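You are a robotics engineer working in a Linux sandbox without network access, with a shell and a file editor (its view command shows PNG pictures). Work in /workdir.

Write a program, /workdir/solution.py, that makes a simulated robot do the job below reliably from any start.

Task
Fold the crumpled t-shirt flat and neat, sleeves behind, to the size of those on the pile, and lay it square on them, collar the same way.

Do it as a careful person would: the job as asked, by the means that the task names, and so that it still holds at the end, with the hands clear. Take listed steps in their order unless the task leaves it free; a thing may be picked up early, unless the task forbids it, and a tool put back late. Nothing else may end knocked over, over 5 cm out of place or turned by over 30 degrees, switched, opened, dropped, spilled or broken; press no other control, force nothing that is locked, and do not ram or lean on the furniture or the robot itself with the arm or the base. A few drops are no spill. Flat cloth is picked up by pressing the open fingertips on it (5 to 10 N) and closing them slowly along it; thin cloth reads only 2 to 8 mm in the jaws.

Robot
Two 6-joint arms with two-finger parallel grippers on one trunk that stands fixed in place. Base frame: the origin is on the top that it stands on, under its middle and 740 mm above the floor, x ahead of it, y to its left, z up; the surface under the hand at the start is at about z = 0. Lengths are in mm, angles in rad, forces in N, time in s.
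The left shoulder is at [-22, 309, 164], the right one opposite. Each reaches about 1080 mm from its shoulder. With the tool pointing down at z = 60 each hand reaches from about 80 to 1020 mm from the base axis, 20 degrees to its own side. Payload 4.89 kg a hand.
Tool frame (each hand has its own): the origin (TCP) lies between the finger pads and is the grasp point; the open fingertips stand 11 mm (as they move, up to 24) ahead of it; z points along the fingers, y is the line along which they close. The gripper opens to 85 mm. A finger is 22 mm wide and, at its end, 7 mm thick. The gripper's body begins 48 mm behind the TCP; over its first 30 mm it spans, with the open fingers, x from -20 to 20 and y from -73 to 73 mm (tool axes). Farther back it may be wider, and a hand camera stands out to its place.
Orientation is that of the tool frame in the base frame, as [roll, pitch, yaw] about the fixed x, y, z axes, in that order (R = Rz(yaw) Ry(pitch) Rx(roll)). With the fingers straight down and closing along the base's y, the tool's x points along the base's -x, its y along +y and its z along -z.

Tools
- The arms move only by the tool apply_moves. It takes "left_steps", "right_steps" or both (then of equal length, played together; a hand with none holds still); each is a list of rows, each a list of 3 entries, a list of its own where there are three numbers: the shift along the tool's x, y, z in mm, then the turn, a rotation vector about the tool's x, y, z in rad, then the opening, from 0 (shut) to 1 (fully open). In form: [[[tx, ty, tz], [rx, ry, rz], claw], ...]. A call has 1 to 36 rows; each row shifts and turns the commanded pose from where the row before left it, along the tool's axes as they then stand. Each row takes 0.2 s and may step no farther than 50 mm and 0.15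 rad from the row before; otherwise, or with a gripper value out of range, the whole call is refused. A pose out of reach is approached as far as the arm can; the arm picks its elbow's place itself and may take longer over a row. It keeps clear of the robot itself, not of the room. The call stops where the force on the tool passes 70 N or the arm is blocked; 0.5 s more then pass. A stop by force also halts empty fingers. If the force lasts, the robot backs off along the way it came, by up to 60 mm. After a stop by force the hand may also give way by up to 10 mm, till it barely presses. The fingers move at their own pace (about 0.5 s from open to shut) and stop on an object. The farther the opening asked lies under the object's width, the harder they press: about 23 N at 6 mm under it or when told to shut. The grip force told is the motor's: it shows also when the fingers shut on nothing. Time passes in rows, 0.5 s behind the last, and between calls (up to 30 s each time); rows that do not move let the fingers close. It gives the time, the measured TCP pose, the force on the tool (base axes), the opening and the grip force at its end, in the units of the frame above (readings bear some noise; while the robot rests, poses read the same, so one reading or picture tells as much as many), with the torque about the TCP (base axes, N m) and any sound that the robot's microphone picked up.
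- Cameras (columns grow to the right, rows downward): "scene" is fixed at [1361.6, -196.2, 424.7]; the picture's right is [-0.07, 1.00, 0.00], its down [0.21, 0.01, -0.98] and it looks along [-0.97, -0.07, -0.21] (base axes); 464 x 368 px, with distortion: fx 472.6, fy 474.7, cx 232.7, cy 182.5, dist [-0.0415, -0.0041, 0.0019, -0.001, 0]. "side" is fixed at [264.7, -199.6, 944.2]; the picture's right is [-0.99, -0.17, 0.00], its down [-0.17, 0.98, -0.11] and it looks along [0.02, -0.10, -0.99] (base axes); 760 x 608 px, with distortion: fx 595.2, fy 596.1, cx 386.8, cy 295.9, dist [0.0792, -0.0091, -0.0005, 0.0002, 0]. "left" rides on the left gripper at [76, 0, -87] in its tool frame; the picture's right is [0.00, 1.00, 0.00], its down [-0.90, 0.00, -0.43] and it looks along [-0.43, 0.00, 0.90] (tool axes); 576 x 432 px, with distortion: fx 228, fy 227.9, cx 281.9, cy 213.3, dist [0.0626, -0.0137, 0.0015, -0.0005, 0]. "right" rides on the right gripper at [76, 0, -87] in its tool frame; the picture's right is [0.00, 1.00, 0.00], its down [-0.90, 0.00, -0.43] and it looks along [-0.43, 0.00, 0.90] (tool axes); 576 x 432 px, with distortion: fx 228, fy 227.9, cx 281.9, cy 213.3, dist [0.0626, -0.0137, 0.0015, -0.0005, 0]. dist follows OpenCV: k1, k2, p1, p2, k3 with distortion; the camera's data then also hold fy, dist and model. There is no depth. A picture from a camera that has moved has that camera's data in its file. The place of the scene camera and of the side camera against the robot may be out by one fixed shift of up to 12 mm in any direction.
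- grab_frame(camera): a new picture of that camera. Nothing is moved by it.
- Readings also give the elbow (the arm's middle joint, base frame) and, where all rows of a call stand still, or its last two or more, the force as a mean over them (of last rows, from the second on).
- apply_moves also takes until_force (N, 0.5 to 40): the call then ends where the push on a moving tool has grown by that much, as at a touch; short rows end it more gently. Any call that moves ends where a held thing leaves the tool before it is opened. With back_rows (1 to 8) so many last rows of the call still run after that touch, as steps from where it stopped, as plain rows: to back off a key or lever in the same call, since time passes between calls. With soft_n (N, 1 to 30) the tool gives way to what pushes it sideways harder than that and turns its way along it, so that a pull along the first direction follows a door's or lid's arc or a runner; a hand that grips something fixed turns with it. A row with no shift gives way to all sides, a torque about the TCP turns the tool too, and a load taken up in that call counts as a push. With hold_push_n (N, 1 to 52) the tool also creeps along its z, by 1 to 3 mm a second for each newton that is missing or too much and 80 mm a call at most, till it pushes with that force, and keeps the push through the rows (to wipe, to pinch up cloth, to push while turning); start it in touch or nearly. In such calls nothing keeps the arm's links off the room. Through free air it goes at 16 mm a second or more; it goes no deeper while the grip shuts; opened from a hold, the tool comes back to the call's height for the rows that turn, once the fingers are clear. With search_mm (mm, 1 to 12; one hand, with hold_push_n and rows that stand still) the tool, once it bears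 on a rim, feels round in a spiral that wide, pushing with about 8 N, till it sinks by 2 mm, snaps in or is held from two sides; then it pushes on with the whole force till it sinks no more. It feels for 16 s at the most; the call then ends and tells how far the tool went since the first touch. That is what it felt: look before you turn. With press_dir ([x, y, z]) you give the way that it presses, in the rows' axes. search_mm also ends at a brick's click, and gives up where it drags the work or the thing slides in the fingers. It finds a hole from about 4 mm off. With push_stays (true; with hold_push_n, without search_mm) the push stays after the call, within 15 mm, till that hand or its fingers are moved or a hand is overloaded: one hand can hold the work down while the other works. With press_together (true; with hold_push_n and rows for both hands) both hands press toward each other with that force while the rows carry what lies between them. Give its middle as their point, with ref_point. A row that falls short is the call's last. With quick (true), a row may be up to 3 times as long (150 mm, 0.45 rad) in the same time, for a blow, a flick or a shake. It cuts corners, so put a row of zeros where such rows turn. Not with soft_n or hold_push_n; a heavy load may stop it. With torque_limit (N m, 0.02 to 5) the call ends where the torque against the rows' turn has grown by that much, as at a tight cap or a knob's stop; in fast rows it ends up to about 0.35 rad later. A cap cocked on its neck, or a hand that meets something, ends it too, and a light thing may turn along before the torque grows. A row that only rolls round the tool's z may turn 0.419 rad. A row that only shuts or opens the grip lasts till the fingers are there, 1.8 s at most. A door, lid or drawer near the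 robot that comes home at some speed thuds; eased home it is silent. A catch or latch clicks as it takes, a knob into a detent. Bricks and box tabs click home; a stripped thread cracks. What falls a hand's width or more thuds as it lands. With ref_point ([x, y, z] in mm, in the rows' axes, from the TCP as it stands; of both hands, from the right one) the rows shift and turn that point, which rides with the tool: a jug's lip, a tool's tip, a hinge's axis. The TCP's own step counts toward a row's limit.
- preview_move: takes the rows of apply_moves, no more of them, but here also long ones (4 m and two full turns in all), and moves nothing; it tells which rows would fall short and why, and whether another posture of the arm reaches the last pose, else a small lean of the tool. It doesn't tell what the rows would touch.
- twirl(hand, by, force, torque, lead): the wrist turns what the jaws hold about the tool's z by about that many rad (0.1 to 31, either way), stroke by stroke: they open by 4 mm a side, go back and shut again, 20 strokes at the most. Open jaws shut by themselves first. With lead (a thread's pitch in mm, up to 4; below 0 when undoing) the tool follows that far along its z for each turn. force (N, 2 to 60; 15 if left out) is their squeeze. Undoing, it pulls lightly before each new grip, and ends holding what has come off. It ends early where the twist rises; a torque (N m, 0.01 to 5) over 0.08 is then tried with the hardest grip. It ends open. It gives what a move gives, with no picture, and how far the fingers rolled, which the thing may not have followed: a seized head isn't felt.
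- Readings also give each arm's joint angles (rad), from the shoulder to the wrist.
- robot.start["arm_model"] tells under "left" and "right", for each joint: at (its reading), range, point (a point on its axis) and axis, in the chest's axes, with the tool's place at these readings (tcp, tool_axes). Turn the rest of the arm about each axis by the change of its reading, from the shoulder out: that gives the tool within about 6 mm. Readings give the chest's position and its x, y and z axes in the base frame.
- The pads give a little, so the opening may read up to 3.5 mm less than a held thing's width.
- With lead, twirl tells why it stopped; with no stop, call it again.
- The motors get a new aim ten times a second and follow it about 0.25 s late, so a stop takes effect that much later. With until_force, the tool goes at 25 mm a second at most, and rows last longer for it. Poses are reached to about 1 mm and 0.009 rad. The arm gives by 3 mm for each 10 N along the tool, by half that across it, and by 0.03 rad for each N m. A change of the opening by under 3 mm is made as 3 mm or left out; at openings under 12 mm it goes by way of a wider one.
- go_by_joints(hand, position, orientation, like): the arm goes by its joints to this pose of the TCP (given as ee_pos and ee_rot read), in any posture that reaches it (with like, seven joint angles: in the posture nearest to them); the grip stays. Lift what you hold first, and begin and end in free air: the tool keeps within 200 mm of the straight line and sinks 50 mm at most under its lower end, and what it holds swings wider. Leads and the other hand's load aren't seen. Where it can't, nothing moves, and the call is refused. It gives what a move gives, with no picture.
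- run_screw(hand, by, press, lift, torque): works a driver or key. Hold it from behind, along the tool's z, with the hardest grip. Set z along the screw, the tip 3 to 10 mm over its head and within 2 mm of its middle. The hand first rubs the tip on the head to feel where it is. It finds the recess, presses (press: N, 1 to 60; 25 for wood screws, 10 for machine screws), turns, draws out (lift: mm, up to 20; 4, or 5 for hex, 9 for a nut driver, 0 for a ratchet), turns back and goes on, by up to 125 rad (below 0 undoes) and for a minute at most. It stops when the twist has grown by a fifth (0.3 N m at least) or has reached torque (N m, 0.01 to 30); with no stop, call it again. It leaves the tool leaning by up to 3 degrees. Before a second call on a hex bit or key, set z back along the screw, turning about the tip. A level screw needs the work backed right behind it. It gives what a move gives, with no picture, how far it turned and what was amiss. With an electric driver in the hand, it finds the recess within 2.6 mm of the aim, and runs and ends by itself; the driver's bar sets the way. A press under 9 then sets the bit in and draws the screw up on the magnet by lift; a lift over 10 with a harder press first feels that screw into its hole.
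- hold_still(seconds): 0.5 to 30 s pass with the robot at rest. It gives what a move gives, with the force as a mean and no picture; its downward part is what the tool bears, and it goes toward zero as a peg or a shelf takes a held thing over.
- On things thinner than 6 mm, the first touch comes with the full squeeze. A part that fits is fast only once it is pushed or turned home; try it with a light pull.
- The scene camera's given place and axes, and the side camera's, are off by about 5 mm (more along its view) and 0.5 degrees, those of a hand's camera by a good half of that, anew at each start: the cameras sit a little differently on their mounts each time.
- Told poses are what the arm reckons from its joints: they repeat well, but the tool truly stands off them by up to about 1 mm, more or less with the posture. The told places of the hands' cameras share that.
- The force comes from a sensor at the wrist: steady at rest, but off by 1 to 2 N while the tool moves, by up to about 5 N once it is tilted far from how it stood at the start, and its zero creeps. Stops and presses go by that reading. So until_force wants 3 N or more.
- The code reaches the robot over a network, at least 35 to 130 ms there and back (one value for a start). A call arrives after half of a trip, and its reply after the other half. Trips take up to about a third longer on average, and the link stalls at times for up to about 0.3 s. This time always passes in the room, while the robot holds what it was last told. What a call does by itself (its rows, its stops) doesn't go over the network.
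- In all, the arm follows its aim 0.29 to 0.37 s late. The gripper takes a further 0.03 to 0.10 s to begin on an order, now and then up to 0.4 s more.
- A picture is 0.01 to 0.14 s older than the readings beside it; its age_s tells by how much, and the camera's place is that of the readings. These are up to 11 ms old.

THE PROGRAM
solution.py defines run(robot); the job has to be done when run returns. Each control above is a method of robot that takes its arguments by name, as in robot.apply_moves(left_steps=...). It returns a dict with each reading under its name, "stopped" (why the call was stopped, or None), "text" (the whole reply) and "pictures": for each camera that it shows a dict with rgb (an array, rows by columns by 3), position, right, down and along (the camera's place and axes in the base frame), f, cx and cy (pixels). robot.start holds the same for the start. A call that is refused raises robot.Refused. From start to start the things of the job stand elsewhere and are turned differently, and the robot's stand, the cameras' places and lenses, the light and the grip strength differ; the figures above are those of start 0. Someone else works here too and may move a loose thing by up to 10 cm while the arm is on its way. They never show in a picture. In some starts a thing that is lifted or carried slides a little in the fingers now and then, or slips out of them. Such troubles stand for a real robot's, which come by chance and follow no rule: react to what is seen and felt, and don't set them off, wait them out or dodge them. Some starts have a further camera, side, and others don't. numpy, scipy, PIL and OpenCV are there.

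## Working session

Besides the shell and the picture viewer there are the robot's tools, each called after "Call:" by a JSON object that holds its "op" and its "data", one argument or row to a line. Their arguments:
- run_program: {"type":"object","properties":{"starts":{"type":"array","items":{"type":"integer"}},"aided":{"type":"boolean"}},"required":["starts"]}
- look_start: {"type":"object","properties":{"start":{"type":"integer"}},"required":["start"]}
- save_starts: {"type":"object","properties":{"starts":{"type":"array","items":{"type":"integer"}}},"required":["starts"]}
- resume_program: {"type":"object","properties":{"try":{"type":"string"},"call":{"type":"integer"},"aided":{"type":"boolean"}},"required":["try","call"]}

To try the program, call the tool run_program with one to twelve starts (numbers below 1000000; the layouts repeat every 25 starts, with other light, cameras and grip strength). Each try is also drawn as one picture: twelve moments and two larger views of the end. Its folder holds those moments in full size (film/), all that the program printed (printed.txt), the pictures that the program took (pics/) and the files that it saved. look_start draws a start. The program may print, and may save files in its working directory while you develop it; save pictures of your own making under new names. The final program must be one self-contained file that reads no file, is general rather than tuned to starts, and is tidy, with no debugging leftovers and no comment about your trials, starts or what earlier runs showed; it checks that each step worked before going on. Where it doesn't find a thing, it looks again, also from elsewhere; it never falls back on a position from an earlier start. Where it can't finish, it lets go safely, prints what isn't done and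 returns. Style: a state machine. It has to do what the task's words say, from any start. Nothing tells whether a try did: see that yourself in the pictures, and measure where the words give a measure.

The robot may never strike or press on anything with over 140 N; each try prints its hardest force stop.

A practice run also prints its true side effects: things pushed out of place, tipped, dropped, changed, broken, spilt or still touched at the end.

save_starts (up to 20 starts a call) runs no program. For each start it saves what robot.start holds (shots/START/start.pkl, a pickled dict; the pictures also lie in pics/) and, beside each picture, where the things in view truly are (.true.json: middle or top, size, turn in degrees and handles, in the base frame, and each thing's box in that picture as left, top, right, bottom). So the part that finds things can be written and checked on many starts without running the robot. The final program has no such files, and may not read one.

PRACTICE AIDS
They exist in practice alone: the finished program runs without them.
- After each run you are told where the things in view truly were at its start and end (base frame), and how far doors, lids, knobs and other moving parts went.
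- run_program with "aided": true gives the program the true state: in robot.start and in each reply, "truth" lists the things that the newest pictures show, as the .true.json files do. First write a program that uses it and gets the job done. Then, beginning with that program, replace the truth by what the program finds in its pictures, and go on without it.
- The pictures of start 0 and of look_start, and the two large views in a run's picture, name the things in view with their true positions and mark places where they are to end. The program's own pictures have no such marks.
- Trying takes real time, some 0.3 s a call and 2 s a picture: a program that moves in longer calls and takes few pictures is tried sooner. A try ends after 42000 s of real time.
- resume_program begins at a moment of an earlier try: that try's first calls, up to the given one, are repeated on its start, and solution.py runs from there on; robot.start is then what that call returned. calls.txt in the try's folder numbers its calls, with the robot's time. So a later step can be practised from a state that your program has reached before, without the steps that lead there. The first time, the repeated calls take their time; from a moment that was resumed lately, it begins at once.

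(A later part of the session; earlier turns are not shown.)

```bash
cd /workdir; cat src/see.py
```

```text
class Outline:
    """A t-shirt's outline, flat or folded down to a size: u across from the middle, v down from the collar's tips."""
    LENGTH, HALF = 660.0, 236.0
    SIDE = np.array([(0, 17), (45, 12), (78, 0), (93, 18), (206, 68), (365, 185), (277, 307), (HALF, 283), (HALF, LENGTH)])
    CELL, LOW = 4.0, np.array([-1000.0, -700.0])
    AROUND = np.stack(np.meshgrid(*[[0, -1, 1]] * 3), -1).reshape(-1, 3) * [1 / 280, 1, 1]

    def __init__(self, width=None, length=LENGTH):
        side = self.SIDE if width is None else np.r_[self.SIDE[:4], [(width / 2, self.top(width / 2)), (width / 2, length)]]
        self.corners = np.r_[side, side[:0:-1] * [-1, 1]]
        inside = np.zeros((2000, 2000), np.uint8)
        cv2.fillPoly(inside, [np.round(self.corners - self.LOW).astype(np.int32)], 1)
        self.field = np.ascontiguousarray(signed_distance(inside)[::int(self.CELL), ::int(self.CELL)])

    def outside(self, u, v):
        """How far points lie outside the outline; below zero within it."""
        column, row = (((np.atleast_2d(w) - low) / self.CELL).astype(np.float32) for w, low in zip((u, v), self.LOW))
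        return cv2.remap(self.field, column, row, cv2.INTER_LINEAR, borderMode=cv2.BORDER_REPLICATE)

    @classmethod
    def top(cls, u):
        return float(np.interp(abs(u), cls.SIDE[:6, 0], cls.SIDE[:6, 1]))

    @staticmethod
    def material(poses, spots):
        """The (u, v) of spots; a pose is the shirt's turn and the (u, v) of the spots' origin."""
        turn, u, v = (np.reshape(poses, (-1, 3))[:, k, None].astype(np.float32) for k in range(3))
        a, b = np.asarray(spots, np.float32).reshape(-1, 2).T
        return u + b * np.cos(turn) + a * np.sin(turn), v + b * np.sin(turn) - a * np.cos(turn)

    @staticmethod
    def spots(pose, points):
        du, dv = (np.reshape(points, (-1, 2)) - pose[1:]).T
        return np.c_[du * math.sin(pose[0]) - dv * math.cos(pose[0]), du * math.cos(pose[0]) + dv * math.sin(pose[0])]

    def settle(self, pose, spots, weights, stiffness=0.0, steps=(8, 6, 4, 3, 2, 1, 1)):
        """The pose near a given one that best lays the outline on spots of a border."""
        first = pose
        for step in steps:
            tries = pose + self.AROUND * step
            costs = np.minimum(np.abs(self.outside(*self.material(tries, spots))), 10 + 2 * step) @ weights
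            pose = tries[np.argmin(costs / weights.sum() + stiffness * np.abs(tries - first) @ [280, 1, 1])]
        return pose


class Frame:
    """Axes on the table: a along a line, b to its right."""

    def __init__(self, origin, along):
        self.origin, self.along = np.asarray(origin, float), unit(along)
        self.across = self.along[::-1] * [1, -1]

    def local(self, places):
        return (np.reshape(places, (-1, 2)) - self.origin) @ np.array([self.along, self.across]).T

    def world(self, spots):
        return self.origin + np.reshape(spots, (-1, 2)) @ np.array([self.along, self.across])


class Sight:
    """What one look shows of the loose shirt: where it lies, and where the table is bare."""

    def __init__(self, plan, cloth, known):
        self.plan, self.cloth = plan, cloth
        self.bare = known & (1 - cloth)
        self.gap = signed_distance(cloth) * plan.CELL
        self.middle = plan.xy[cloth > 0].mean(0)
        self.rim = plan.places(rim(cloth))
        self.border = self.rim[plan.sample(cv2.erode(known | cloth, disc(3)), self.rim) > 0]
        self.area = float(cloth.sum()) * plan.CELL ** 2

    def depth(self, places):
        return -self.plan.sample(self.gap, places)

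    def inward(self, place, depth):
        """The nearest place that lies so deep within the cloth, and the way in."""
        deep = self.plan.xy[self.gap <= -min(depth, -self.gap.min())]
        grip = deep[np.argmin(np.linalg.norm(deep - place, axis=1))].astype(float)
        cloth = self.plan.xy[self.cloth > 0]
        return grip, heading(cloth[np.linalg.norm(cloth - grip, axis=1) < 90].mean(0) - place)

    def end(self, frame):
        """The middle of the far end of a strip that runs along some axes."""
        a, b = frame.local(self.rim).T
        last = np.median(a[(a > a.max() - 55) & (np.abs(b - np.median(b[a > a.max() - 55])) < 90)])
        sides = b[(a > last - 90) & (a < last - 20)]
        return frame.world([last, np.percentile(sides, [25, 75]).mean()])[0]

    def print_area(self, corners):
        """How much print shows on the cloth within some corners."""
        zone = cv2.fillConvexPoly(np.zeros_like(self.cloth), self.plan.pixels(corners), 1) > 0
        return float((zone & (self.gap < -8) & (self.plan.tint < 0.5) & self.plan.seen).sum()) * self.plan.CELL ** 2


FLAT = Outline()
Grip = namedtuple("Grip", "point place half cost")


class Lay:
    """The outline fitted to a shirt that lies folded over once, along the line that it was held by."""
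    MIRROR = np.array([[1, 1], [1, -1]])

    def __init__(self, sight, held, points=None):
        """held are the places where the hands let go, points the (u, v) that they held, if known."""
        self.sight, self.points = sight, None if points is None else np.abs(points)
        self.crease = self.find_crease(held)
        sparse = np.zeros(sight.cloth.shape, bool)
        sparse[::18, ::18] = True
        groups = [sight.border[::max(1, len(sight.border) // 130)], sight.plan.xy[sparse & (sight.gap < -12)],
                  sight.plan.xy[sparse & (sight.bare > 0) & (sight.gap > 12) & (sight.gap < 170)]]
        groups = [spots[spots[:, 1] > 18] for spots in map(self.crease.local, groups)]
        self.kind = np.concatenate([np.full(len(spots), k) for k, spots in enumerate(groups)])
        self.spots = np.concatenate(groups)
        self.held = self.crease.local(held) * [1, 0]
        nearest = np.linalg.norm(self.spots[:, None] - self.held, axis=2).min(1)
        weights = np.interp(nearest, [100, 220], [0.3, 1.0]) * np.array([1.0, 0.5, 0.5])[self.kind]
        self.weights = (weights / max(weights[self.kind == 0].sum(), 1)).astype(np.float32)
        self.halves, self.misfit = self.search() if len(groups[0]) > 20 else (np.zeros((2, 3)), 9.0)

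    def find_crease(self, held):
        crease = Frame(np.mean(held, axis=0), np.subtract(*held))
        for band in (70, 25, 10):
            a, b = crease.local(self.sight.border).T
            on = (np.abs(a) < dist(*held) / 2 - 50) & (np.abs(b) < band)
            if on.sum() > 30:
                slope, offset = np.polyfit(a[on], b[on], 1)
                crease = Frame(crease.origin + offset * crease.across, crease.along + slope * crease.across)
        return crease

    def misfits(self, halves, cap, step=1):
        """How badly each pair of poses, for the half as it lies and the half folded over, explains the sight."""
        spots, kind = self.spots[::step], self.kind[::step]
        out = np.minimum(*(FLAT.outside(*FLAT.material(halves[:, k], spots * self.MIRROR[k])) for k in (0, 1)))
        wrong = np.maximum(out * (kind != 2), -out * (kind != 1))
        u, v = FLAT.material(halves.mean(1), self.held)
        off = FLAT.outside(u, v) if self.points is None else np.hypot(u - self.points[:, 0], v - self.points[:, 1]) - 15
        loose = np.clip(off - 30, 0, 100).sum(1)
        apart = np.abs(halves[:, 0] - halves[:, 1]) @ [280, 1, 1]
        return np.minimum(wrong, cap) @ self.weights[::step] * step / cap + loose / 400 + apart / 1000

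    def search(self):
        grid = np.meshgrid(np.radians(np.arange(-180, 180, 6)), np.arange(0, 250, 25), np.arange(50, 660, 25))
        halves = np.stack(grid, -1).reshape(-1, 1, 3).repeat(2, axis=1)
        halves = halves[np.argsort(self.misfits(halves, 45, 2))]
        moves = np.concatenate([Outline.AROUND[:, None] * np.array(which)[:, None] for which in ((1, 1), (1, 0), (0, 1))])
        for step, cap, keep in ((14, 40, 120), (12, 35, 100), (10, 30, 70), (8, 30, 50), (8, 25, 30), (6, 25, 20),
                                (6, 25, 12), (4, 25, 8), (4, 25, 5), (3, 25, 3), (2, 25, 2), (2, 25, 1), (1, 25, 1)):
            tries = halves[:keep, None] + moves * step
            costs = self.misfits(tries.reshape(-1, 2, 3), cap).reshape(len(tries), -1)
            halves = tries[range(len(tries)), costs.argmin(1)][np.argsort(costs.min(1))]
        return halves[0], float(costs.min())

    def half_of(self, point):
        return int(sum(FLAT.spots(pose, point)[0, 1] for pose in self.halves) < 0)

    def place(self, point):
        half = self.half_of(point)
        return self.crease.world(FLAT.spots(self.halves[half], point) * self.MIRROR[half])[0]

    def locate(self, point):
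        """Where a point near the shirt's rim lies by the border round it, and how much of that border bears it out."""
        half = self.half_of(point)
        pose = self.halves[half]
        spots = self.crease.local(self.sight.border)
        spots = spots[spots[:, 1] > 18] * self.MIRROR[half]
        weights = np.exp(-np.sum((spots - FLAT.spots(pose, point)) ** 2, axis=1) / 130 ** 2) + 1e-6
        centre = FLAT.spots(pose, point)[0]
        pose = FLAT.settle(np.r_[pose[0], point], spots - centre, weights, 0.06)
        support = (np.abs(FLAT.outside(*FLAT.material(pose, spots - centre))[0]) < 7) @ weights * Plan.CELL / 230
        return self.crease.world((FLAT.spots(pose, point) + centre) * self.MIRROR[half])[0], support

    def grip(self, point):
        """A pinch at a point of the shirt, if nothing but that part of it would be caught."""
        place, support = self.locate(point)
        a, b = self.crease.local(place)[0]
        other = 1 - self.half_of(point)
        clear = FLAT.outside(*FLAT.material(self.halves[other], [a, b] * self.MIRROR[other]))[0, 0]
        if b < 40 or clear < (-6 if point[1] < 200 else 14) or support < 0.35 or self.sight.depth(place)[0] < 4:
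            return None
        return Grip(point, place, 1 - other, 60 * max(0.0, 0.7 - support) + 0.7 * max(0.0, 16 - clear))

    def end_grips(self):
        """Pinches at the two ends of the crease, where the hands let go."""
        points = np.array(FLAT.material(self.halves.mean(0), self.held))[:, 0].T
        return [Grip(point, self.sight.inward(place, 12)[0], self.half_of(point), 90.0)
                for point, place in zip(points, self.crease.world(self.held))]

    def downward(self, half):
        """The heading from the collar to the hem, on one half."""
        return heading(np.subtract(*self.crease.world(FLAT.spots(self.halves[half], [(0, 1), (0, 0)]) * self.MIRROR[half])))

    def crease_at(self, v):
        """How far from the shirt's middle the crease runs, at a height; the larger half counts."""
        turn, u, at = self.halves[int(self.halves[0, 1] > 0)]
        return abs(u - (v - at) * math.tan(turn))

    def lies_lengthwise(self):
        """Whether the crease runs down one side of the shirt, with the collar to the left."""
        return self.misfit < 0.35 and abs(wrap(self.halves[:, 0].mean())) < 0.25 and abs(self.halves[:, 1].mean()) > 80

    def far_side(self):
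        return 1 if self.halves[:, 1].mean() < 0 else -1

    def face_up(self):
        side = self.far_side()
        return self.sight.print_area([self.place((side * u, v)) for u, v in ((-20, 120), (170, 120), (170, 300), (-20, 300))]) > 120


class Packet:
    """A folded shirt's silhouette: its size, and axes with a from the collar's tips to the far end."""

    def __init__(self, sight, collar=None):
        middle, sides, angle = cv2.minAreaRect(sight.rim.astype(np.float32))
        along = direction(math.radians(angle) + (0 if sides[0] > sides[1] else QUARTER))
        ways = (along, -along) if collar is None else [along * -np.sign(along @ collar)]
        self.misfit, self.frame, self.width, self.length = min((self.fit(sight, middle, way) for way in ways), key=lambda f: f[0])
        a, b = self.frame.local(sight.border).T
        self.bulge = float(max(np.abs(b).max() - self.width / 2, a.max() - self.length, -a.min()))

    @staticmethod
    def fit(sight, middle, way):
        frame = Frame(middle, way)
        for _ in range(2):
            a, b = frame.local(sight.border).T
            lines = [np.polyfit(a[on], b[on], 1) for on in
                     ((side * b > 0.3 * np.ptp(b)) & (a > a.min() + 70) & (a < a.max() - 25) for side in (1, -1))]
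            slope, offset = np.mean(lines, axis=0)
            frame = Frame(frame.origin + offset * frame.across, frame.along + slope * frame.across)
        width = float(lines[0][1] - lines[1][1])
        a, b = frame.local(sight.border).T
        top = a < a.min() + 70
        top &= np.abs(b) < width / 2 - 15
        shoulders = np.median(a[top] - [Outline.top(u) for u in b[top]])
        length = float(np.median(a[(a > a.max() - 50) & (np.abs(b) < width / 2 - 25)]) - shoulders)
        frame = Frame(frame.origin + shoulders * frame.along, frame.along)
        a, b = frame.local(sight.border).T
        return float(np.abs(Outline(width, length).outside(b, a)).mean()), frame, width, length
```

```bash
cd /workdir; cat src/job.py
```

```text
# ---------------------------------------------------------------- the job

class GiveUp(Exception):
    """The job cannot be finished."""


class Job:
    """A state machine: each state does one step, checks it and returns the next state."""
    LOOKOUT = {"left": (300, -80, 560), "right": (330, -580, 560)}
    ASIDE = {"left": (420, 230, 420), "right": (380, -640, 330)}
    NEAR_LINE = 176.0
    SKEW = 0.14
    OPENING, PRESS, TWO_LAYERS = 0.42, 7.0, 2.55
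    MOST_STEPS = 45

    def __init__(self, robot):
        self.rig = Rig(robot)
        self.left, self.right = self.rig["left"], self.rig["right"]
        self.edge = self.pile_patch = self.pile = self.pile_top = None
        self.sight = self.lay = self.held = self.tip = self.grips = self.span = None
        self.flap_on_top = False

    def run(self, state=None):
        state = state or self.find_pile
        for _ in range(self.MOST_STEPS):
            try:
                state = state()
            except Stopped:
                state = self.recover
            if state is None:
                return
        raise GiveUp("it took too many attempts")

    # ---- looking

    def go(self, places, yaw=0.0):
        """Lifts empty hands and takes them to places, one after the other where they would meet."""
        paths = {}
        for hand, place in places.items():
            arm = self.rig[hand]
            here = arm.pose[:3]
            clear = np.r_[here[:2] + 0.3 * (np.array(place[:2]) - here[:2]), max(here[2], 200)]
            paths[hand] = [arm.at(np.r_[here[:2], max(here[2], 85)], prefer=arm.pose[4:]), arm.at(clear), arm.at(place, yaw)]
            if here[2] > 180:
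                paths[hand] = paths[hand][2:]
        plans = [paths]
        for hand in paths if len(paths) == 2 else ():
            arm, first = self.rig[hand], paths[hand][:1] if len(paths[hand]) > 1 else []
            outward = arm.at([max(arm.pose[0], 380), arm.pose[1] + 90 * arm.side, max(arm.pose[2], 260)])
            plans.append({**paths, hand: first + [outward, paths[hand][-1]]})
            plans.append({**paths, hand: (first or [arm.pose]) * 3 + paths[hand]})
        self.rig.move(self.roomiest(plans), pace=95)

    def roomiest(self, plans):
        rooms = []
        for plan in plans:
            rooms.append(self.rig.room(plan))
            if rooms[-1] > 35:
                break
        return plans[int(np.argmax(rooms))]

    def views(self, places):
        self.go(places)
        return [self.rig.picture(hand) for hand in places]

    def folded_patches(self, plan):
        """The blue patches that look like a folded shirt, the squarest first."""
        found = []
        for patch in patches(plan.blue & (plan.xy[..., 0] < self.edge + 25), 60000):
            sides = cv2.minAreaRect(rim(patch))[1]
            found.append((patch.sum() / (sides[0] * sides[1]), max(sides) / min(sides), patch))
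        return [patch for fill, aspect, patch in sorted(found, key=lambda f: -f[0]) if fill > 0.86 and aspect < 1.7]

    def see_shirt(self, views, z=4.0):
        plan = Plan(views, z)
        was = plan.xy[self.pile_patch > 0].mean(0)
        for patch in self.folded_patches(plan):
            if dist(plan.xy[patch > 0].mean(0), was) < 150 and abs(patch.sum() / self.pile_patch.sum() - 1) < 0.12:
                self.pile_patch = patch
        known = (plan.seen & (plan.xy[..., 0] < self.edge - 3) & (cv2.dilate(self.pile_patch, disc(6)) == 0)).astype(np.uint8)
        found = patches(plan.blue & known, 3000)
        return Sight(plan, found[0], known) if found else None

    def measure_pile(self):
        """Feels for the pile's height and takes its outline from above."""
        middle = Plan([]).xy[self.pile_patch > 0].mean(0)
        spot = middle + [40, -30]
        self.go({"left": [*spot, 130]})
        if self.pile_top is None:
            try:
                self.rig.move({"left": [self.left.at([*spot, 100]), self.left.at([*spot, 20])]}, pace=[48, 10], until_force=3.0)
            except Stopped:
                pass
            self.pile_top = self.left.position[2] - 11
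        plan = Plan(self.views({"left": [middle[0] + 20, middle[1] - 20, 530]}), 0.4 * self.pile_top)
        found = [patch for patch in self.folded_patches(plan) if dist(plan.xy[patch > 0].mean(0), middle) < 150]
        if not found:
            return False
        self.pile = Packet(Sight(plan, found[0], plan.seen.astype(np.uint8)))
        return True

    # ---- handling

    def pinch_pose(self, hand, place, yaw, z=30.0):
        return self.rig[hand].at([*place, z], yaw, along=direction(yaw))

    def pinch(self, poses, least=TWO_LAYERS):
        """Presses the open fingertips on the cloth and shuts them along it, again where they catch too little."""
        hands, opening = list(poses), self.OPENING
        self.rig.move({hand: [pose + [0, 0, lift, 0, 0, 0] for lift in (130, 24, 0)] for hand, pose in poses.items()},
                      pace=[95, 55, 12], opening=opening)
        for attempt in range(3):
            if attempt:
                opening += 0.06
                paths = {}
                for hand in hands:
                    pose = self.rig[hand].pose
                    deeper = np.r_[self.sight.inward(pose[:2], self.sight.depth(pose[:2])[0] + 6)[0], pose[2:]]
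                    paths[hand] = [place + [0, 0, lift, 0, 0, 0] for place, lift in ((pose, 1), (pose, 2), (pose, 25), (deeper, 25), (deeper, 3))]
                self.rig.move(paths, pace=25, opening=opening)
            self.rig.fingers(hands, opening * np.minimum(np.arange(8, -1, -1) / 5, 1), hold_push_n=self.PRESS + attempt)
            hands = [hand for hand in hands if self.rig[hand].width < least]
            if not hands:
                break
        return all(self.rig[hand].holding for hand in poses)

    def let_go(self, hands=HANDS):
        self.rig.fingers(hands, [self.OPENING])

    def carry(self, lefts, rights, pace, yaw=-QUARTER):
        self.rig.move({arm.name: [arm.at(place, yaw, along=(1, 0)) for place in places]
                       for arm, places in ((self.left, lefts), (self.right, rights))}, pace=pace)

    def tension(self):
        return float((self.right.force - self.left.force)[:2] @ unit((self.left.pose - self.right.pose)[:2])) / 2

    def stretch(self, most):
        """Draws the hands apart until the cloth between them is taut."""
        for _ in range(7):
            tension, span = self.tension(), dist(self.left.pose, self.right.pose)
            if 3.3 < tension < 11 or (tension < 11 and span > most - 5):
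                return
            step = np.array([0, -18 if tension >= 11 else min(24 if tension < 2.3 else 13, (most - span) / 2), 0])
            self.carry([self.left.pose[:3] + step], [self.right.pose[:3] - step], 48)

    # ---- states

    def find_pile(self):
        for places in (self.LOOKOUT, {"left": (380, 200, 560), "right": (330, -760, 560)}):
            plan = Plan(self.views(places), 0.0)
            self.edge = plan.front_edge()
            found = self.folded_patches(plan)
            if found:
                self.pile_patch = found[0]
                break
        else:
            raise GiveUp("the pile was not found")
        if plan.xy[self.pile_patch > 0].mean(0)[1] < 100 or self.edge > 640:
            raise GiveUp("the pile or the table's free edge lies where both hands cannot work")
        if not self.measure_pile():
            return self.find_pile
        return self.survey

    def survey(self):
        """Looks at the shirt and decides what to do with it."""
        held, self.held = self.held, None
        flap_on_top, self.flap_on_top = self.flap_on_top, False
        self.sight = self.see_shirt(self.views(self.LOOKOUT), 4.0 if held else 20.0)
        if self.sight is None:
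            self.sight = self.see_shirt(self.views({"left": (200, 0, 560), "right": (250, -780, 560)}), 20.0)
        if self.sight is None:
            raise GiveUp("the shirt is not on the table")
        self.lay = Lay(self.sight, *held) if held else None
        if self.lay and self.lay.misfit < 0.5:
            if flap_on_top and self.near_side_is_folded():
                return self.fold_far_side
            self.grips = self.side_grips()
            if self.grips:
                return self.take_side
        self.tip = self.best_tip()
        return self.draw_out

    def near_side_is_folded(self):
        lay = self.lay
        return (lay.lies_lengthwise() and not lay.face_up()
                and all(abs(lay.crease_at(v) - self.pile.width / 2) < most for v, most in ((50, 17), (640, 50))))

    def side_poses(self, top, hem):
        """The poses that pinch a shoulder and the hem across the shirt's length, if the arms can take them together."""
        line = wrap(heading(top.place - hem.place) - QUARTER)
        if max(top.place[0], hem.place[0]) > self.edge - 22 or top.place[1] < -400 or dist(top.place, hem.place) < 300 or abs(line) > 1.6:
            return None
        poses = {hand: self.pinch_pose(hand, grip.place, np.clip(wrap(self.lay.downward(grip.half) + QUARTER), -1.5, 1.5) - QUARTER)
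                 for hand, grip in zip(HANDS, (top, hem))}
        if any(np.linalg.norm(pose[4:]) > 0.65 or not self.rig[hand].can_roll(pose) for hand, pose in poses.items()):
            return None
        return poses if clearance(self.left.limbs(poses["left"]), self.right.limbs(poses["right"])) > 35 else None

    def side_grips(self):
        """The best pinches on one shoulder and on the hem's corner below it."""
        fold, corner, pairs = self.pile.width / 2, np.array([Outline.HALF, Outline.LENGTH]), []
        for side in (1, -1):
            tops = [(u, Outline.top(u) + 21) for u in (fold, fold - 30, 175, 205, 250, 300)]
            hems = [(u, Outline.LENGTH - 20) for u in (216, 200, 180, fold)] + [(216, v) for v in (600, 560, 520)]
            tops, hems = ([grip for grip in (self.lay.grip(np.array([side * u, v])) for u, v in points) if grip] for points in (tops, hems))
            for grip in self.lay.end_grips():
                if dist(grip.point, corner * [side, 1]) < 75:
                    hems.append(grip)
                elif side * grip.point[0] > 100 and grip.point[1] < Outline.top(grip.point[0]) + 50:
                    tops.append(grip)
            for top in tops:
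                for hem in hems:
                    inset = corner - np.abs(hem.point)
                    off = abs(abs(top.point[0]) - fold) + inset[1] + inset[0] * (0.3 if top.half == hem.half else 1.5)
                    pairs.append((top.cost + hem.cost + 0.6 * off, top, hem))
        for _, top, hem in sorted(pairs, key=lambda pair: pair[0]):
            if self.side_poses(top, hem):
                return top, hem
        return None

    def best_tip(self):
        """Where to draw the shirt out by: a corner of its hem if one shows, else what sticks out most."""
        sight, places = self.sight, []
        if self.lay and self.lay.misfit < 0.62:
            grips = [self.lay.grip(np.array([u, Outline.LENGTH - 12])) for u in (12 - Outline.HALF, Outline.HALF - 12)]
            places = [grip.place for grip in sorted(filter(None, grips), key=lambda grip: grip.cost)]
        origin = self.lay.crease.origin if self.lay else sight.middle
        reach = self.lay.crease.local(sight.rim)[:, 1] if self.lay else np.linalg.norm(sight.rim - origin, axis=1)
        for place in places + list(sight.rim[np.argsort(-reach)][::12]):
            place, inward = sight.inward(place, 19 if self.lay else 26)
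            pose = self.tip_pose("right", place, inward)
            if place[0] < self.edge - 15 and place[1] < 160 and np.linalg.norm(pose[4:]) < 0.45 and dist(place, (0, 0)) > 170:
                return pose
        raise GiveUp("the shirt lies out of reach")

    def tip_pose(self, hand, place, inward):
        pose = self.pinch_pose(hand, place, wrap(inward + 1.0, math.pi) - 1.0)
        return pose if self.rig[hand].can_roll(pose) else self.pinch_pose(hand, place, pose[3] + math.pi * -np.sign(pose[3]))

    def draw_out(self):
        """Hangs the shirt from the right hand and lays it down as a rope: its tail is the part farthest from the grip."""
        self.go({"left": self.ASIDE["left"], "right": [*self.tip[:2], 300]}, self.tip[3] / 2)
        if not self.pinch({"right": self.tip}, 2.0):
            self.let_go()
            return self.survey
        return self.lay_rope

    def lay_rope(self):
        right = self.right
        rise = np.r_[(right.pose[:2] + [400, -80]) / 2, max(right.pose[2], 380)]
        self.rig.move({"left": [self.left.at(self.ASIDE["left"])],
                       "right": [right.at(rise), right.at([410, -70, 860], -QUARTER)]}, pace=80)
        self.rig.move({"right": [right.at([405, -130, 760]), right.at([400, -760, 130])]}, pace=60)
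        return self.take_tail

    def take_tail(self):
        self.sight = sight = self.see_shirt(self.views({"left": self.LOOKOUT["left"]}), 10.0)
        if sight is None:
            self.let_go()
            return self.survey
        tail = sight.rim[np.argmax(np.linalg.norm(sight.rim - self.right.pose[:2], axis=1))]
        place, inward = sight.inward(tail, 17)
        place[0] = min(place[0], self.edge - 18)
        if place[1] < -390:
            self.let_go()
            self.tip = self.tip_pose("right", place, inward)
            return self.draw_out
        if not self.pinch({"left": self.tip_pose("left", place, inward)}, 2.0):
            self.let_go(["left"])
            self.go({"left": self.ASIDE["left"]})
            return self.lay_rope
        self.span = (min(dist(place, self.right.pose) + 70, 660), 800)
        self.grips = None
        return self.spread

    def take_side(self):
        top, hem = self.grips
        if not self.pinch(self.side_poses(top, hem)):
            self.let_go()
            self.held = self.lay.crease.world(self.lay.held), self.lay.points
            return self.survey
        length, apart = dist(top.point, hem.point), dist(top.place, hem.place)
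        self.span = (apart + 12, apart + 30) if abs(length - apart) < 25 else (length - 5, length + 45)
        sleeve_falls_on_top = (top.half == 0) == (top.point[0] > 0)
        untwisted = top.half == hem.half or abs(hem.point[0]) > Outline.HALF - 40
        self.flap_on_top = (sleeve_falls_on_top and untwisted and abs(abs(top.point[0]) - self.pile.width / 2) < 12
                            and hem.point[1] > Outline.LENGTH - 65)
        return self.spread

    def spread(self):
        """Hangs the shirt from both hands beyond the table's edge, and drags it back over the edge to lie flat."""
        span, most = self.span
        beyond = self.edge + 85
        middle = -300 if self.grips is None else -330
        rise = [np.r_[arm.pose[:2] + 0.25 * (np.array([beyond, middle + way * span / 2]) - arm.pose[:2]), 260]
                for arm, way in ((self.left, 1), (self.right, -1))]
        self.rig.move({arm.name: [arm.at(place, 0.75 * arm.pose[3] - 0.25 * QUARTER),
                                  arm.at([beyond - 30, middle + way * span / 2, 570], -QUARTER, along=(1, 0))]
                       for arm, place, way in zip((self.left, self.right), rise, (1, -1))}, pace=75)
        if most > span:
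            self.stretch(most)
        span = dist(self.left.pose, self.right.pose)
        points = self.grips and np.abs([grip.point for grip in self.grips])
        flap = points[1, 0] - self.pile.width / 2 if self.flap_on_top else 0.0
        line = Frame((self.NEAR_LINE, -420), direction(QUARTER + (self.SKEW if self.flap_on_top else 0)))
        top = min(max(span - 675, -85), self.pile_side() - 100) + 420
        hem = top + 5 - math.sqrt(span ** 2 - flap ** 2)
        ends = line.world([(top, 0), (hem, -flap)])
        self.carry(*[[[beyond, ends[0, 1] + 45 - back, 490], [beyond - 20, ends[0, 1] + 45 - back, 70], [*end, 37]]
                     for end, back in zip(ends, (0, span))], [70, 70, 52])
        if flap > self.RIDGE + 8:
            self.turn_over({"right": line.world([hem, flap - 2 * self.RIDGE])[0]})
        if self.flap_on_top:
            points[1, 0] -= flap
        self.let_go()
        self.held = line.world([(top, 0), (hem, 0)]), points
        return self.survey

    def turn_over(self, ends):
        """Carries held edges in an arc to these places, the fingers ending turned toward the new fold."""
        paths = {}
        for hand, end in ends.items():
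            arm = self.rig[hand]
            back = arm.pose[:2] - end
            paths[hand] = [arm.at([*(end + back * (1 + math.cos(t)) / 2), 38 + 0.42 * np.linalg.norm(back) * math.sin(t)],
                                  prefer=unit(back) * 0.45 * t / math.pi) for t in np.linspace(0, math.pi, 6)[1:]]
        self.rig.move(paths, pace=35)

    def fold_far_side(self):
        """The shirt lies on its face with the near side folded in: turns the far side and its sleeve over."""
        lay, side, crease = self.lay, self.lay.far_side(), self.lay.crease
        for u in (285, 275, 265, 255, 245, 235):
            sleeve = lay.locate(np.array([side * u, Outline.top(u) + 26]))[0]
            if sleeve[0] < self.edge - 22:
                break
        for u in (220, 210, 200, 190, 180):
            corner = lay.locate(np.array([side * u, Outline.LENGTH - 22]))[0]
            if corner[0] < self.edge - 22:
                break
        places = dict(zip(HANDS, (sleeve, corner)))
        if not self.pinch({hand: self.pinch_pose(hand, place, heading(-crease.along)) for hand, place in places.items()}):
            self.let_go()
            self.held, self.flap_on_top = (crease.world(lay.held), lay.points), True
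            return self.survey
        self.turn_over({hand: crease.world(crease.local(place) * [1, -1] + [0, 2 * self.pile.width + 22])[0]
                        for hand, place in places.items()})
        self.let_go()
        return self.take_shoulders

    GRIP_IN, GRIP_DOWN, RIDGE = 15.0, 14.0, 26.0
    LOOP, FOLD_IN, FOLD_SIDE, LAY_END = 35.0, 16.0, 22.0, 5.0

    def take_shoulders(self):
        """Checks the long strip that the shirt now is, and pinches its two shoulders."""
        self.sight = self.see_shirt(self.views(self.LOOKOUT), 8.0)
        self.strip = strip = Packet(self.sight, collar=self.lay.crease.along)
        if not self.strip_is_neat():
            self.held = self.lay.crease.world(self.lay.held), self.lay.points
            return self.survey
        self.half_span, self.rolls = strip.width / 2 - self.GRIP_IN, (-QUARTER, QUARTER)
        self.shoulder = Outline.top(strip.width / 2) + self.GRIP_DOWN
        if not self.pinch(dict(zip(HANDS, self.pair(strip.frame, self.shoulder, 30)))):
            self.let_go()
            return self.take_shoulders
        return self.fold_across

    def strip_is_neat(self):
        strip = self.strip
        return abs(strip.width - self.pile.width) < 20 and strip.bulge < 20 and abs(strip.length - Outline.LENGTH) < 35

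    def pile_side(self):
        return self.pile.frame.world([(a, self.pile.width / 2) for a in (0, self.pile.length)])[:, 1].min()

    def pair(self, frame, a, z, lean=(0.0, 0.0)):
        """Poses for both hands on a line across some axes, which point the way that the held cloth trails."""
        along = wrap(heading(frame.along) + 2.0) - 2.0
        return [arm.at([*frame.world([a, way * self.half_span])[0], z], along + roll, prefer=prefer)
                for arm, way, roll, prefer in zip((self.left, self.right), (1, -1), self.rolls, np.broadcast_to(lean, (2, 2)))]

    def sweep(self, pairs, pace):
        self.rig.move(dict(zip(HANDS, zip(*pairs))), pace=pace)

    def fold_across(self):
        """Draws the strip to the middle of the table, its hem trailing, and lays the upper half back over the lower."""
        turn = Frame((self.edge - 160, self.pile_side() - 15), (0, -1))
        first = self.pair(self.strip.frame, self.shoulder - 25, 130)
        self.half_span += 4
        self.sweep([first, self.pair(Frame(turn.origin + [25, 0], turn.along), 110, 400), self.pair(turn, 0, 445), self.pair(turn, 0, 345)], [35, 48, 30, 35])
        self.sight = self.see_shirt([self.rig.picture(hand) for hand in HANDS], 6.0)
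        hem = self.sight.end(turn)
        axis = Frame(hem, hem - turn.origin)
        end = 2 * self.pile.length - (Outline.LENGTH - self.LOOP) - self.shoulder - 8
        radius = self.pile.length - self.shoulder
        self.sweep([self.pair(axis, end - radius + r * math.sin(t), 37 + r * math.cos(t), [(0, 0), (0, 0.2 * t)])
                    for t, r in ((t, radius * (1 - 0.08 * math.sin(2 * t))) for t in np.linspace(0, QUARTER, 7)[1:])], 40)
        self.hanging()
        self.let_go()
        self.hem = axis
        return self.take_fold

    def take_fold(self):
        """Checks the packet that the shirt now is, and pinches the two ends of its fold."""
        middle = self.hem.world([-130, 0])[0]
        self.go({"left": [*middle, 450], "right": [450, middle[1] - 330, 330]})
        self.measure_pile()
        self.sight = self.see_shirt(self.views({"left": [middle[0] + 20, middle[1] + 70, 530]}), 12.0)
        self.packet = packet = Packet(self.sight, collar=self.hem.along)
        self.fold = Frame(packet.frame.world([packet.length, 0])[0], -packet.frame.along)
        self.half_span, self.rolls = packet.width / 2 - self.FOLD_SIDE, (QUARTER, 3 * QUARTER)
        a, b = self.fold.local(self.sight.rim).T
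        ends = [np.median(a[(a < 60) & (np.abs(b - way * (self.half_span - 10)) < 12)]) for way in (1, -1)]
        poses = [self.pair(self.fold, end + self.FOLD_IN, 36)[k] for k, end in enumerate(ends)]
        if not self.pinch(dict(zip(HANDS, poses))):
            self.let_go()
            return self.take_fold
        return self.stack

    def stack(self):
        """Hangs the packet by its fold over the pile's collar end and lays it down, the fold last."""
        length, top = self.pile.length, self.pile_top
        pile = Frame(self.pile.frame.world([length, 0])[0], -self.pile.frame.along)
        hang = top + length + 25
        first = self.pair(self.fold, -10, 130 + self.left.pose[2] - 30)
        between = Frame((self.fold.origin + pile.world([length / 2, 0])[0]) / 2, self.fold.along + 0.6 * pile.along)
        self.half_span += 3
        self.sweep([first, self.pair(between, 0, hang + 45), self.pair(pile, length - 100, hang + 45, [(-0.8, 0.1), (-0.8, 0)]),
                    self.pair(pile, length - 25, hang + 30, [(-1.0, 0.25), (-1.0, 0)])], [30, 48, 40, 20])
        self.hanging()
        self.sweep([self.pair(pile, length - 35, hang, [(-1.0, 0.25), (-1.0, 0)]), self.pair(pile, length - 98, hang - 62, [(-0.95, 0.2), (-0.95, 0)]),
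                    self.pair(pile, 40, top + 100, (-0.6, 0)), self.pair(pile, -self.LAY_END, top + 42, (-0.5, 0))], [20, 25, 35, 20])
        self.hanging()
        self.let_go()
        self.sweep([self.pair(pile, -self.LAY_END - 35, top + 100, (-0.5, 0))], 30)
        return self.inspect

    def hanging(self):
        pass

    def inspect(self):
        middle = self.pile.frame.world([self.pile.length / 2, 0])[0]
        self.go({"left": [middle[0] + 20, middle[1] - 20, 530], "right": [470, -150, 330]})
        self.rig.picture("left")
        return None

    def recover(self):
        """After a slip or a stop: whatever is still held goes back on the table."""
        self.held, self.flap_on_top = None, False
        holders = [arm for arm in (self.left, self.right) if arm.holding]
        if len(holders) == 2:
            self.let_go(["left"])
        elif len(holders) == 0:
            self.let_go()
            return self.survey
        else:
            self.let_go([hand for hand in HANDS if not self.rig[hand].holding])
        if self.right.holding:
            self.go({"left": self.ASIDE["left"]})
            return self.lay_rope
        self.go({"right": self.ASIDE["right"]})
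        left = self.left
        self.rig.move({"left": [left.at([*left.pose[:2], max(left.pose[2], 420)]), left.at([400, -20, 780]), left.at([380, -330, 130])]}, pace=60)
        self.let_go()
        return self.survey
```

```bash
cd /workdir; sed -n '/def take_shoulders/,$p' src/job_P.py; cat src/dev.py; cat src/e5.py; cat src/e7.py; cat src/e9.py; ls tools runs
```

```text
    def take_shoulders(self):
        """Checks the long strip that the shirt now is, and pinches its two shoulders."""
        self.sight = self.see_shirt(self.views(self.LOOKOUT), 8.0)
        self.strip = strip = Packet(self.sight, collar=self.lay.crease.along)
        if not self.strip_is_neat():
            self.held = self.lay.crease.world(self.lay.held), self.lay.points
            return self.survey
        self.measure_pile()
        self.go(self.LOOKOUT)
        u = strip.width / 2 - self.GRIP_IN
        self.half_span = u
        self.shoulder = (u, Outline.top(strip.width / 2) + self.GRIP_DOWN)
        yaw = heading(strip.frame.along) + QUARTER
        if not self.pinch({hand: self.pinch_pose(hand, strip.frame.world([self.shoulder[1], way * u])[0], yaw + roll)
                           for hand, way, roll in (("left", 1, 0), ("right", -1, math.pi))}):
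            self.let_go()
            return self.take_shoulders
        return self.stack

    def strip_is_neat(self):
        strip = self.strip
        return abs(strip.width - self.pile.width) < 20 and strip.bulge < 20 and abs(strip.length - Outline.LENGTH) < 35

    def pair(self, middle, z, along, lean=(0.0, 0.0)):
        """Poses for both hands at the ends of the held edge, which lies square to a heading."""
        frame = Frame(middle, direction(along))
        return [arm.at([*frame.world([0, -way * self.half_span])[0], z], along - way * QUARTER, prefer=lean)
                for arm, way in ((self.left, 1), (self.right, -1))]

    def over_pile(self, a, height, lean=(0.0, 0.0)):
        """The pair of poses so far from the pile's collar end and so high over its top."""
        frame = self.pile.frame
        return self.pair(frame.world([a, 0])[0], self.pile_top + height, heading(frame.along), lean)

    def sweep(self, pairs, pace):
        self.rig.move(dict(zip(HANDS, zip(*pairs))), pace=pace)

    def stack(self):
        """Lifts the strip, sets its hem on the pile and lays the rest back over it, collar last."""
        length, along = self.pile.length, heading(self.pile.frame.along)
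        start, turn = (self.left.pose[:2] + self.right.pose[:2]) / 2, self.left.pose[3] + QUARTER
        hang = Outline.LENGTH - self.shoulder[1] + 35
        tuck = Outline.LENGTH - length - 20
        hem = length - tuck
        first = self.pair(start + [40, 0], 150, turn)
        self.half_span += 4
        self.sweep([first, self.pair(start + [90, 20], 380, turn - 0.15),
                    self.pair([370, 70], self.pile_top + hang + 30, (turn + along) / 2), self.over_pile(hem, hang + 30)], [45, 60, 50, 30])
        self.hanging()
        self.sweep([self.over_pile(hem + 5, hang - 10), self.over_pile(hem + 50, hang - 45), self.over_pile(length + 45, hang - tuck - 25)], [20, 20, 30])
        self.hanging()
        radius = length - self.shoulder[1] - 4
        arc = [(t, radius * (1 - 0.08 * math.sin(2 * t))) for t in np.linspace(0, QUARTER, 7)[1:]]
        self.sweep([self.over_pile(length - r * math.sin(t), 38 + r * math.cos(t), (0, 0.2 * t / QUARTER)) for t, r in arc], 35)
        self.let_go()
        return self.inspect

    def restack(self):
        """Hangs the folded shirt from its fold, so that collar and hem fall straight, and lays it down again."""
        length = self.pile.length
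        self.half_span = self.pile.width / 2 - 22
        lean = np.array([-0.35, 0.0])
        self.sweep([self.over_pile(length - 40, 260, lean)], 70)
        if not self.pinch(dict(zip(HANDS, self.over_pile(self.fold_at - 14, 40, lean)))):
            self.let_go()
            return self.inspect
        hang, lean = length + 5, np.array([-0.8, 0.22])
        self.half_span += 3
        self.sweep([self.over_pile(length - 60, 110, 0.7 * lean), self.over_pile(30, hang + 30, lean), self.over_pile(0, hang + 45, lean)], [25, 40, 20])
        self.hanging()
        self.sweep([self.over_pile(0, hang + 25, lean), self.over_pile(45, hang - 5, lean), self.over_pile(length / 2 + 20, hang / 2 + 45, lean)], [20, 15, 25])
        self.hanging()
        self.sweep([self.over_pile(length - 50, 100, lean), self.over_pile(length - 4, 34, lean)], [25, 20])
        self.let_go()
        self.sweep([self.over_pile(length + 45, 70, lean)], 25)
        return self.inspect

    def hanging(self):
        pass

    def inspect(self):
        middle = self.pile.frame.world([self.pile.length / 2, 0])[0]
        self.go({"left": [middle[0] + 20, middle[1] - 20, 530], "right": [470, -150, 330]}, None)
        self.rig.picture("left")
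        return None

    def recover(self):
        """After a slip or a stop: whatever is still held goes back on the table."""
        self.held, self.flap_on_top = None, False
        holders = [arm for arm in (self.left, self.right) if arm.holding]
        if len(holders) == 2:
            self.let_go(["left"])
        elif len(holders) == 0:
            self.let_go()
            return self.survey
        else:
            self.let_go([hand for hand in HANDS if not self.rig[hand].holding])
        if self.right.holding:
            self.go({"left": self.ASIDE["left"]})
            return self.lay_rope
        self.go({"right": self.ASIDE["right"]})
        left = self.left
        self.rig.move({"left": [left.at([*left.pose[:2], max(left.pose[2], 420)]), left.at([400, -20, 780]), left.at([380, -330, 130])]}, pace=60)
        self.let_go()
        return self.survey

import pickle, time
class Enough(Exception): pass
class DevRobot:
    def __init__(s,robot):
        s.limit=1e9; s.r=robot; s.start=dict(robot.start); s.start.setdefault('chest position',[0,0,164]); s.start.setdefault('arm_model',{h:{'point':[[60,y,0]]} for h,y in zip(HANDS,(420,-420))}); s.Refused=robot.Refused; s.t0=time.time(); s.f=open('log.txt','w'); s.n=0; s.last=dict(robot.start); s.tag=''; s.calls=0
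    def log(s,*a): print(*a,file=s.f,flush=True)
    def shirt(s):
        t=[t for t in (s.last.get('truth') or []) if 'neck' in t]
        return t[0] if t else None
    def apply_moves(s,**kw):
        if s.last.get('time',0)>s.limit: raise Enough()
        rep=s.r.apply_moves(**kw); s.calls+=1
        s.last.update({k:v for k,v in rep.items() if k!='truth'})
        n=max(len(v) for k,v in kw.items() if k.endswith('steps'))
        f=lambda v:'['+' '.join('%.0f'%x for x in v)+']'
        g=lambda v:'['+' '.join('%.1f'%x for x in v)+']'
        s.log(f"#{s.calls} [{time.time()-s.t0:5.0f}] t={rep['time']} {s.tag} n={n} {'push' if 'hold_push_n' in kw else ''}",*[f"{h[0].upper()}{f(rep[h+'_ee_pos'])} w{rep[h+'_width']} F{g(rep[h+'_contact_force'])}" for h in HANDS], 'STOP '+rep['stopped'][:90] if rep['stopped'] else '')
        known=('time','left_','right_','chest','left joints','right joints','stops so far','stopped in','hardest press')
        extra=[l for l in rep['text'].split('\n') if l and not l.startswith(known)]
        if extra: s.log('     text:',' | '.join(extra)[:500])
        return rep
    def grab_frame(s,camera):
        rep=s.r.grab_frame(camera=camera); s.calls+=1
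        if rep.get('truth'): s.last['truth']=rep['truth']
        s.n+=1
        p=dict(rep['pictures'][camera]); p['state']={k:v for k,v in s.last.items() if k not in('pictures','text')}; p['camera']=camera
        p['png']=cv2.imencode('.png',np.asarray(p.pop('rgb')))[1]
        pickle.dump(p,open(f'p{s.n:03d}_{s.tag}_{camera}.pkl','wb'))
        t=s.shirt()
        s.log(f"#{s.calls} pic {s.n} {camera} {s.tag}",([[round(x) for x in c] for c in t['own_corners']+[t['neck']]],t['lies_open']) if t and rep.get('truth') else '')
        return rep
    def __getattr__(s,name):
        def call(**kw):
            s.calls+=1
            return getattr(s.r,name)(**kw)
        return call

def dev_top(plan,marks=(),label='',box=(0,620,-900,480),scale=1.0):
    im=np.clip(plan.colour*[215,208,190],0,255).astype('u1')
    i0,i1=[int((x-plan.LOW[0])/2) for x in box[:2]]; j0,j1=[int((y-plan.LOW[1])/2) for y in box[2:]]
    im=im[i0:i1,j0:j1][::-1,::-1,::-1].copy()
    def px(p): return (int(((box[3]-p[1])/2-0.5)*scale),int(((box[1]-p[0])/2-0.5)*scale))
    for x in range(-300,1000,100):
        for y in range(-1100,800,100): cv2.circle(im,px((x,y)),1,(0,0,255),-1)
    for m in marks:
        if isinstance(m[0],str):
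            cv2.circle(im,px(m[1]),3,m[2],1); cv2.putText(im,m[0],(px(m[1])[0]+4,px(m[1])[1]-3),0,0.4,m[2],1)
        else: cv2.polylines(im,[np.array([px(q) for q in m[0]])],True,m[1],1)
    cv2.putText(im,label,(4,14),0,0.45,(255,0,255),1)
    return im

STATES=('find_pile','survey','draw_out','lay_rope','take_tail','take_side','spread','fold_far_side','take_shoulders','fold_across','take_fold','stack','inspect','recover','tuck_in','restack','adjust')
def instrument(job,r,limit=1e9):
    count=[0]
    def wrapped(name,f):
        def g():
            r.tag=name
            if r.last.get('time',0)>limit and name in('draw_out','take_side'): raise Enough()
            r.log('--',name,'at call',r.calls); sight=job.sight
            nxt=f()
            if name in('survey','take_shoulders','take_tail','inspect','fold_across','take_fold') and job.sight is not None and job.sight is not sight:
                count[0]+=1; mk=[]; lab=f"{count[0]} t={r.last.get('time')} {name}>{getattr(nxt,'tag',None)}"
                t=r.shirt()
                if t: mk+=[(n,c,(0,255,255)) for n,c in zip(['HR','HL','SL','SR','N'],t['own_corners']+[t['neck']])]
                lay=job.lay
                if name=='survey' and lay:
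                    O=FLAT.corners; O=np.concatenate([np.linspace(a,b,20) for a,b in zip(O,np.roll(O,-1,0))])
                    mk.append(([lay.place(p) for p in O],(0,255,0)))
                    lab+=f' mis {lay.misfit:.2f} lw {lay.lies_lengthwise()} up {lay.face_up()} cr {lay.crease_at(50):.0f} {lay.crease_at(640):.0f}'
                    r.log('   halves',lay.halves.round(2).tolist())
                if getattr(nxt,'tag','')=='take_side': mk+=[(f'{q.point[0]:.0f},{q.point[1]:.0f}',q.place,(255,255,255)) for q in job.grips]
                if getattr(nxt,'tag','')=='draw_out': mk.append(('tip',job.tip,(255,255,255)))
                if name=='fold_across': mk.append(('hem',job.hem.origin,(255,255,255))); lab+=f' hem {job.hem.origin.round()} {math.degrees(heading(job.hem.along)):.1f}'
                if name in('take_shoulders','take_fold'):
                    s=job.strip if name=='take_shoulders' else job.packet; lab+=f' w {s.width:.0f} l {s.length:.0f} bulge {s.bulge:.0f} mis {s.misfit:.1f}'
                    mk.append((s.frame.world(Outline(s.width,s.length).corners[:,::-1]),(0,255,0)))
                if job.pile: mk.append((job.pile.frame.world(Outline(job.pile.width,job.pile.length).corners[:,::-1]),(0,128,255)))
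                r.log('  ',lab); cv2.imwrite(f'v{count[0]:02d}.jpg',dev_top(job.sight.plan,mk,lab))
            if name in('find_pile','take_fold') and job.pile:
                p=job.pile; r.log('   pile',p.frame.world([p.length/2,0]).round(),round(math.degrees(heading(p.frame.along)),1),round(p.width),round(p.length),'top',job.pile_top,'edge',job.edge)
            return nxt
        g.tag=name
        return g
    for name in STATES:
        if hasattr(job,name): setattr(job,name,wrapped(name,getattr(job,name)))
LAY={(309,-197):0,(304,-154):1,(289,-202):2,(281,-151):3,(270,-202):4,(284,-181):5,(298,-200):6,(241,-172):7,(286,-156):8,(326,-277):9,(274,-186):10,(296,-235):11,(338,-174):12,(284,-185):13,(244,-181):14,(261,-191):15,(275,-183):16,(286,-202):17,(322,-139):18,(305,-229):19,(340,-270):20,(293,-207):21,(346,-225):22,(314,-205):23,(260,-186):24}
def layout(r):
    c=r.shirt()['centre']; return LAY[min(LAY,key=lambda k:dist(k,c))]

def dev_setup(job,y=292):
    job.edge=550.; job.pile_top=38.
    p=Packet.__new__(Packet); p.frame=Frame((163,y),(1,0)); p.width,p.length=279.,363.; job.pile=p
    plan=Plan([]); job.pile_patch=cv2.fillPoly(np.zeros(plan.seen.shape,np.uint8),[plan.pixels(p.frame.world(Outline(310,410).corners[:,::-1]-[20,0]))],1)

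def run(robot):
    r=DevRobot(robot); r.log(time.ctime()); r.limit=235
    job=Job(r)
    def hanging():
        for c in ('right','left','scene'): r.grab_frame(camera=c)
    job.hanging=hanging
    inspect=job.inspect
    def inspect2():
        nxt=inspect(); r.grab_frame(camera='scene'); return nxt
    job.inspect=inspect2
    instrument(job,r,limit=125)
    try: job.run()
    except (Enough,GiveUp) as e: r.log('END',repr(e))
    except Exception:
        import traceback; r.log(traceback.format_exc()); print('crash')
    r.log(time.ctime())

def run(robot):
    r=DevRobot(robot); r.log(time.ctime()); r.limit=190
    job=Job(r); dev_setup(job); rig=job.rig
    for a in rig.arm.values(): a.opening=0.42
    job.held=np.array([[172.,-18],[172.,-669]]),None
    go=job.go
    def go1(*a,**k): job.go=go
    job.go=go1
    job.strip_is_neat=lambda: True
    def hanging():
        for c in ('right','left','scene'): r.grab_frame(camera=c)
    job.hanging=hanging
    inspect=job.inspect
    def inspect2():
        inspect(); r.grab_frame(camera='scene')
    job.inspect=inspect2
    job.recover=lambda: None
    instrument(job,r,limit=62)
    try: job.run(job.survey)
    except (Enough,GiveUp) as e: r.log('END',repr(e))
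    except Exception:
        import traceback; r.log(traceback.format_exc()); print('crash')
    r.log(time.ctime())

def run(robot):
    r=DevRobot(robot); r.log(time.ctime()); r.limit=190
    job=Job(r); dev_setup(job,298); rig=job.rig
    for a in rig.arm.values(): a.opening=0.42
    job.hem=Frame((353,-198),direction(math.radians(-96.3)))
    go=job.go; skip=[1,1]
    def go1(*a,**k):
        if skip: skip.pop()
        else: go(*a,**k)
    job.go=go1
    job.measure_pile=lambda: True
    def hanging():
        for c in ('right','left','scene'): r.grab_frame(camera=c)
    job.hanging=hanging
    inspect=job.inspect
    def inspect2():
        inspect(); r.grab_frame(camera='scene'); r.grab_frame(camera='right'); r.hold_still(seconds=3); r.grab_frame(camera='left')
    job.inspect=inspect2
    job.recover=lambda: None
    instrument(job,r,limit=62)
    try: job.run(job.take_fold)
    except (Enough,GiveUp) as e: r.log('END',repr(e))
    except Exception:
        import traceback; r.log(traceback.format_exc()); print('crash')
    r.log(time.ctime())
runs:
004_start0
005_start0
005_start1
005_start2
006_start0
007_start0
007_start1
007_start10
007_start11
007_start12
007_start2
007_start3
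007_start4
007_start5
007_start6
007_start8
007_start9
008_start0
008_start1
008_start10
008_start11
008_start12
008_start2
008_start3
008_start4
008_start5
008_start6
008_start8
008_start9
009_start12
010_start8
011_start12
012_start12
013_start12
014_start12
015_start12

tools:
geo.py
kin.py
lib.py
mock.py
mock2.py
sheet.py
show.py
t10.py
t11.py
t12.py
t13.py
t14.py
t15.py
t16.py
t7.py
t8.py
t9.py
z.py
```

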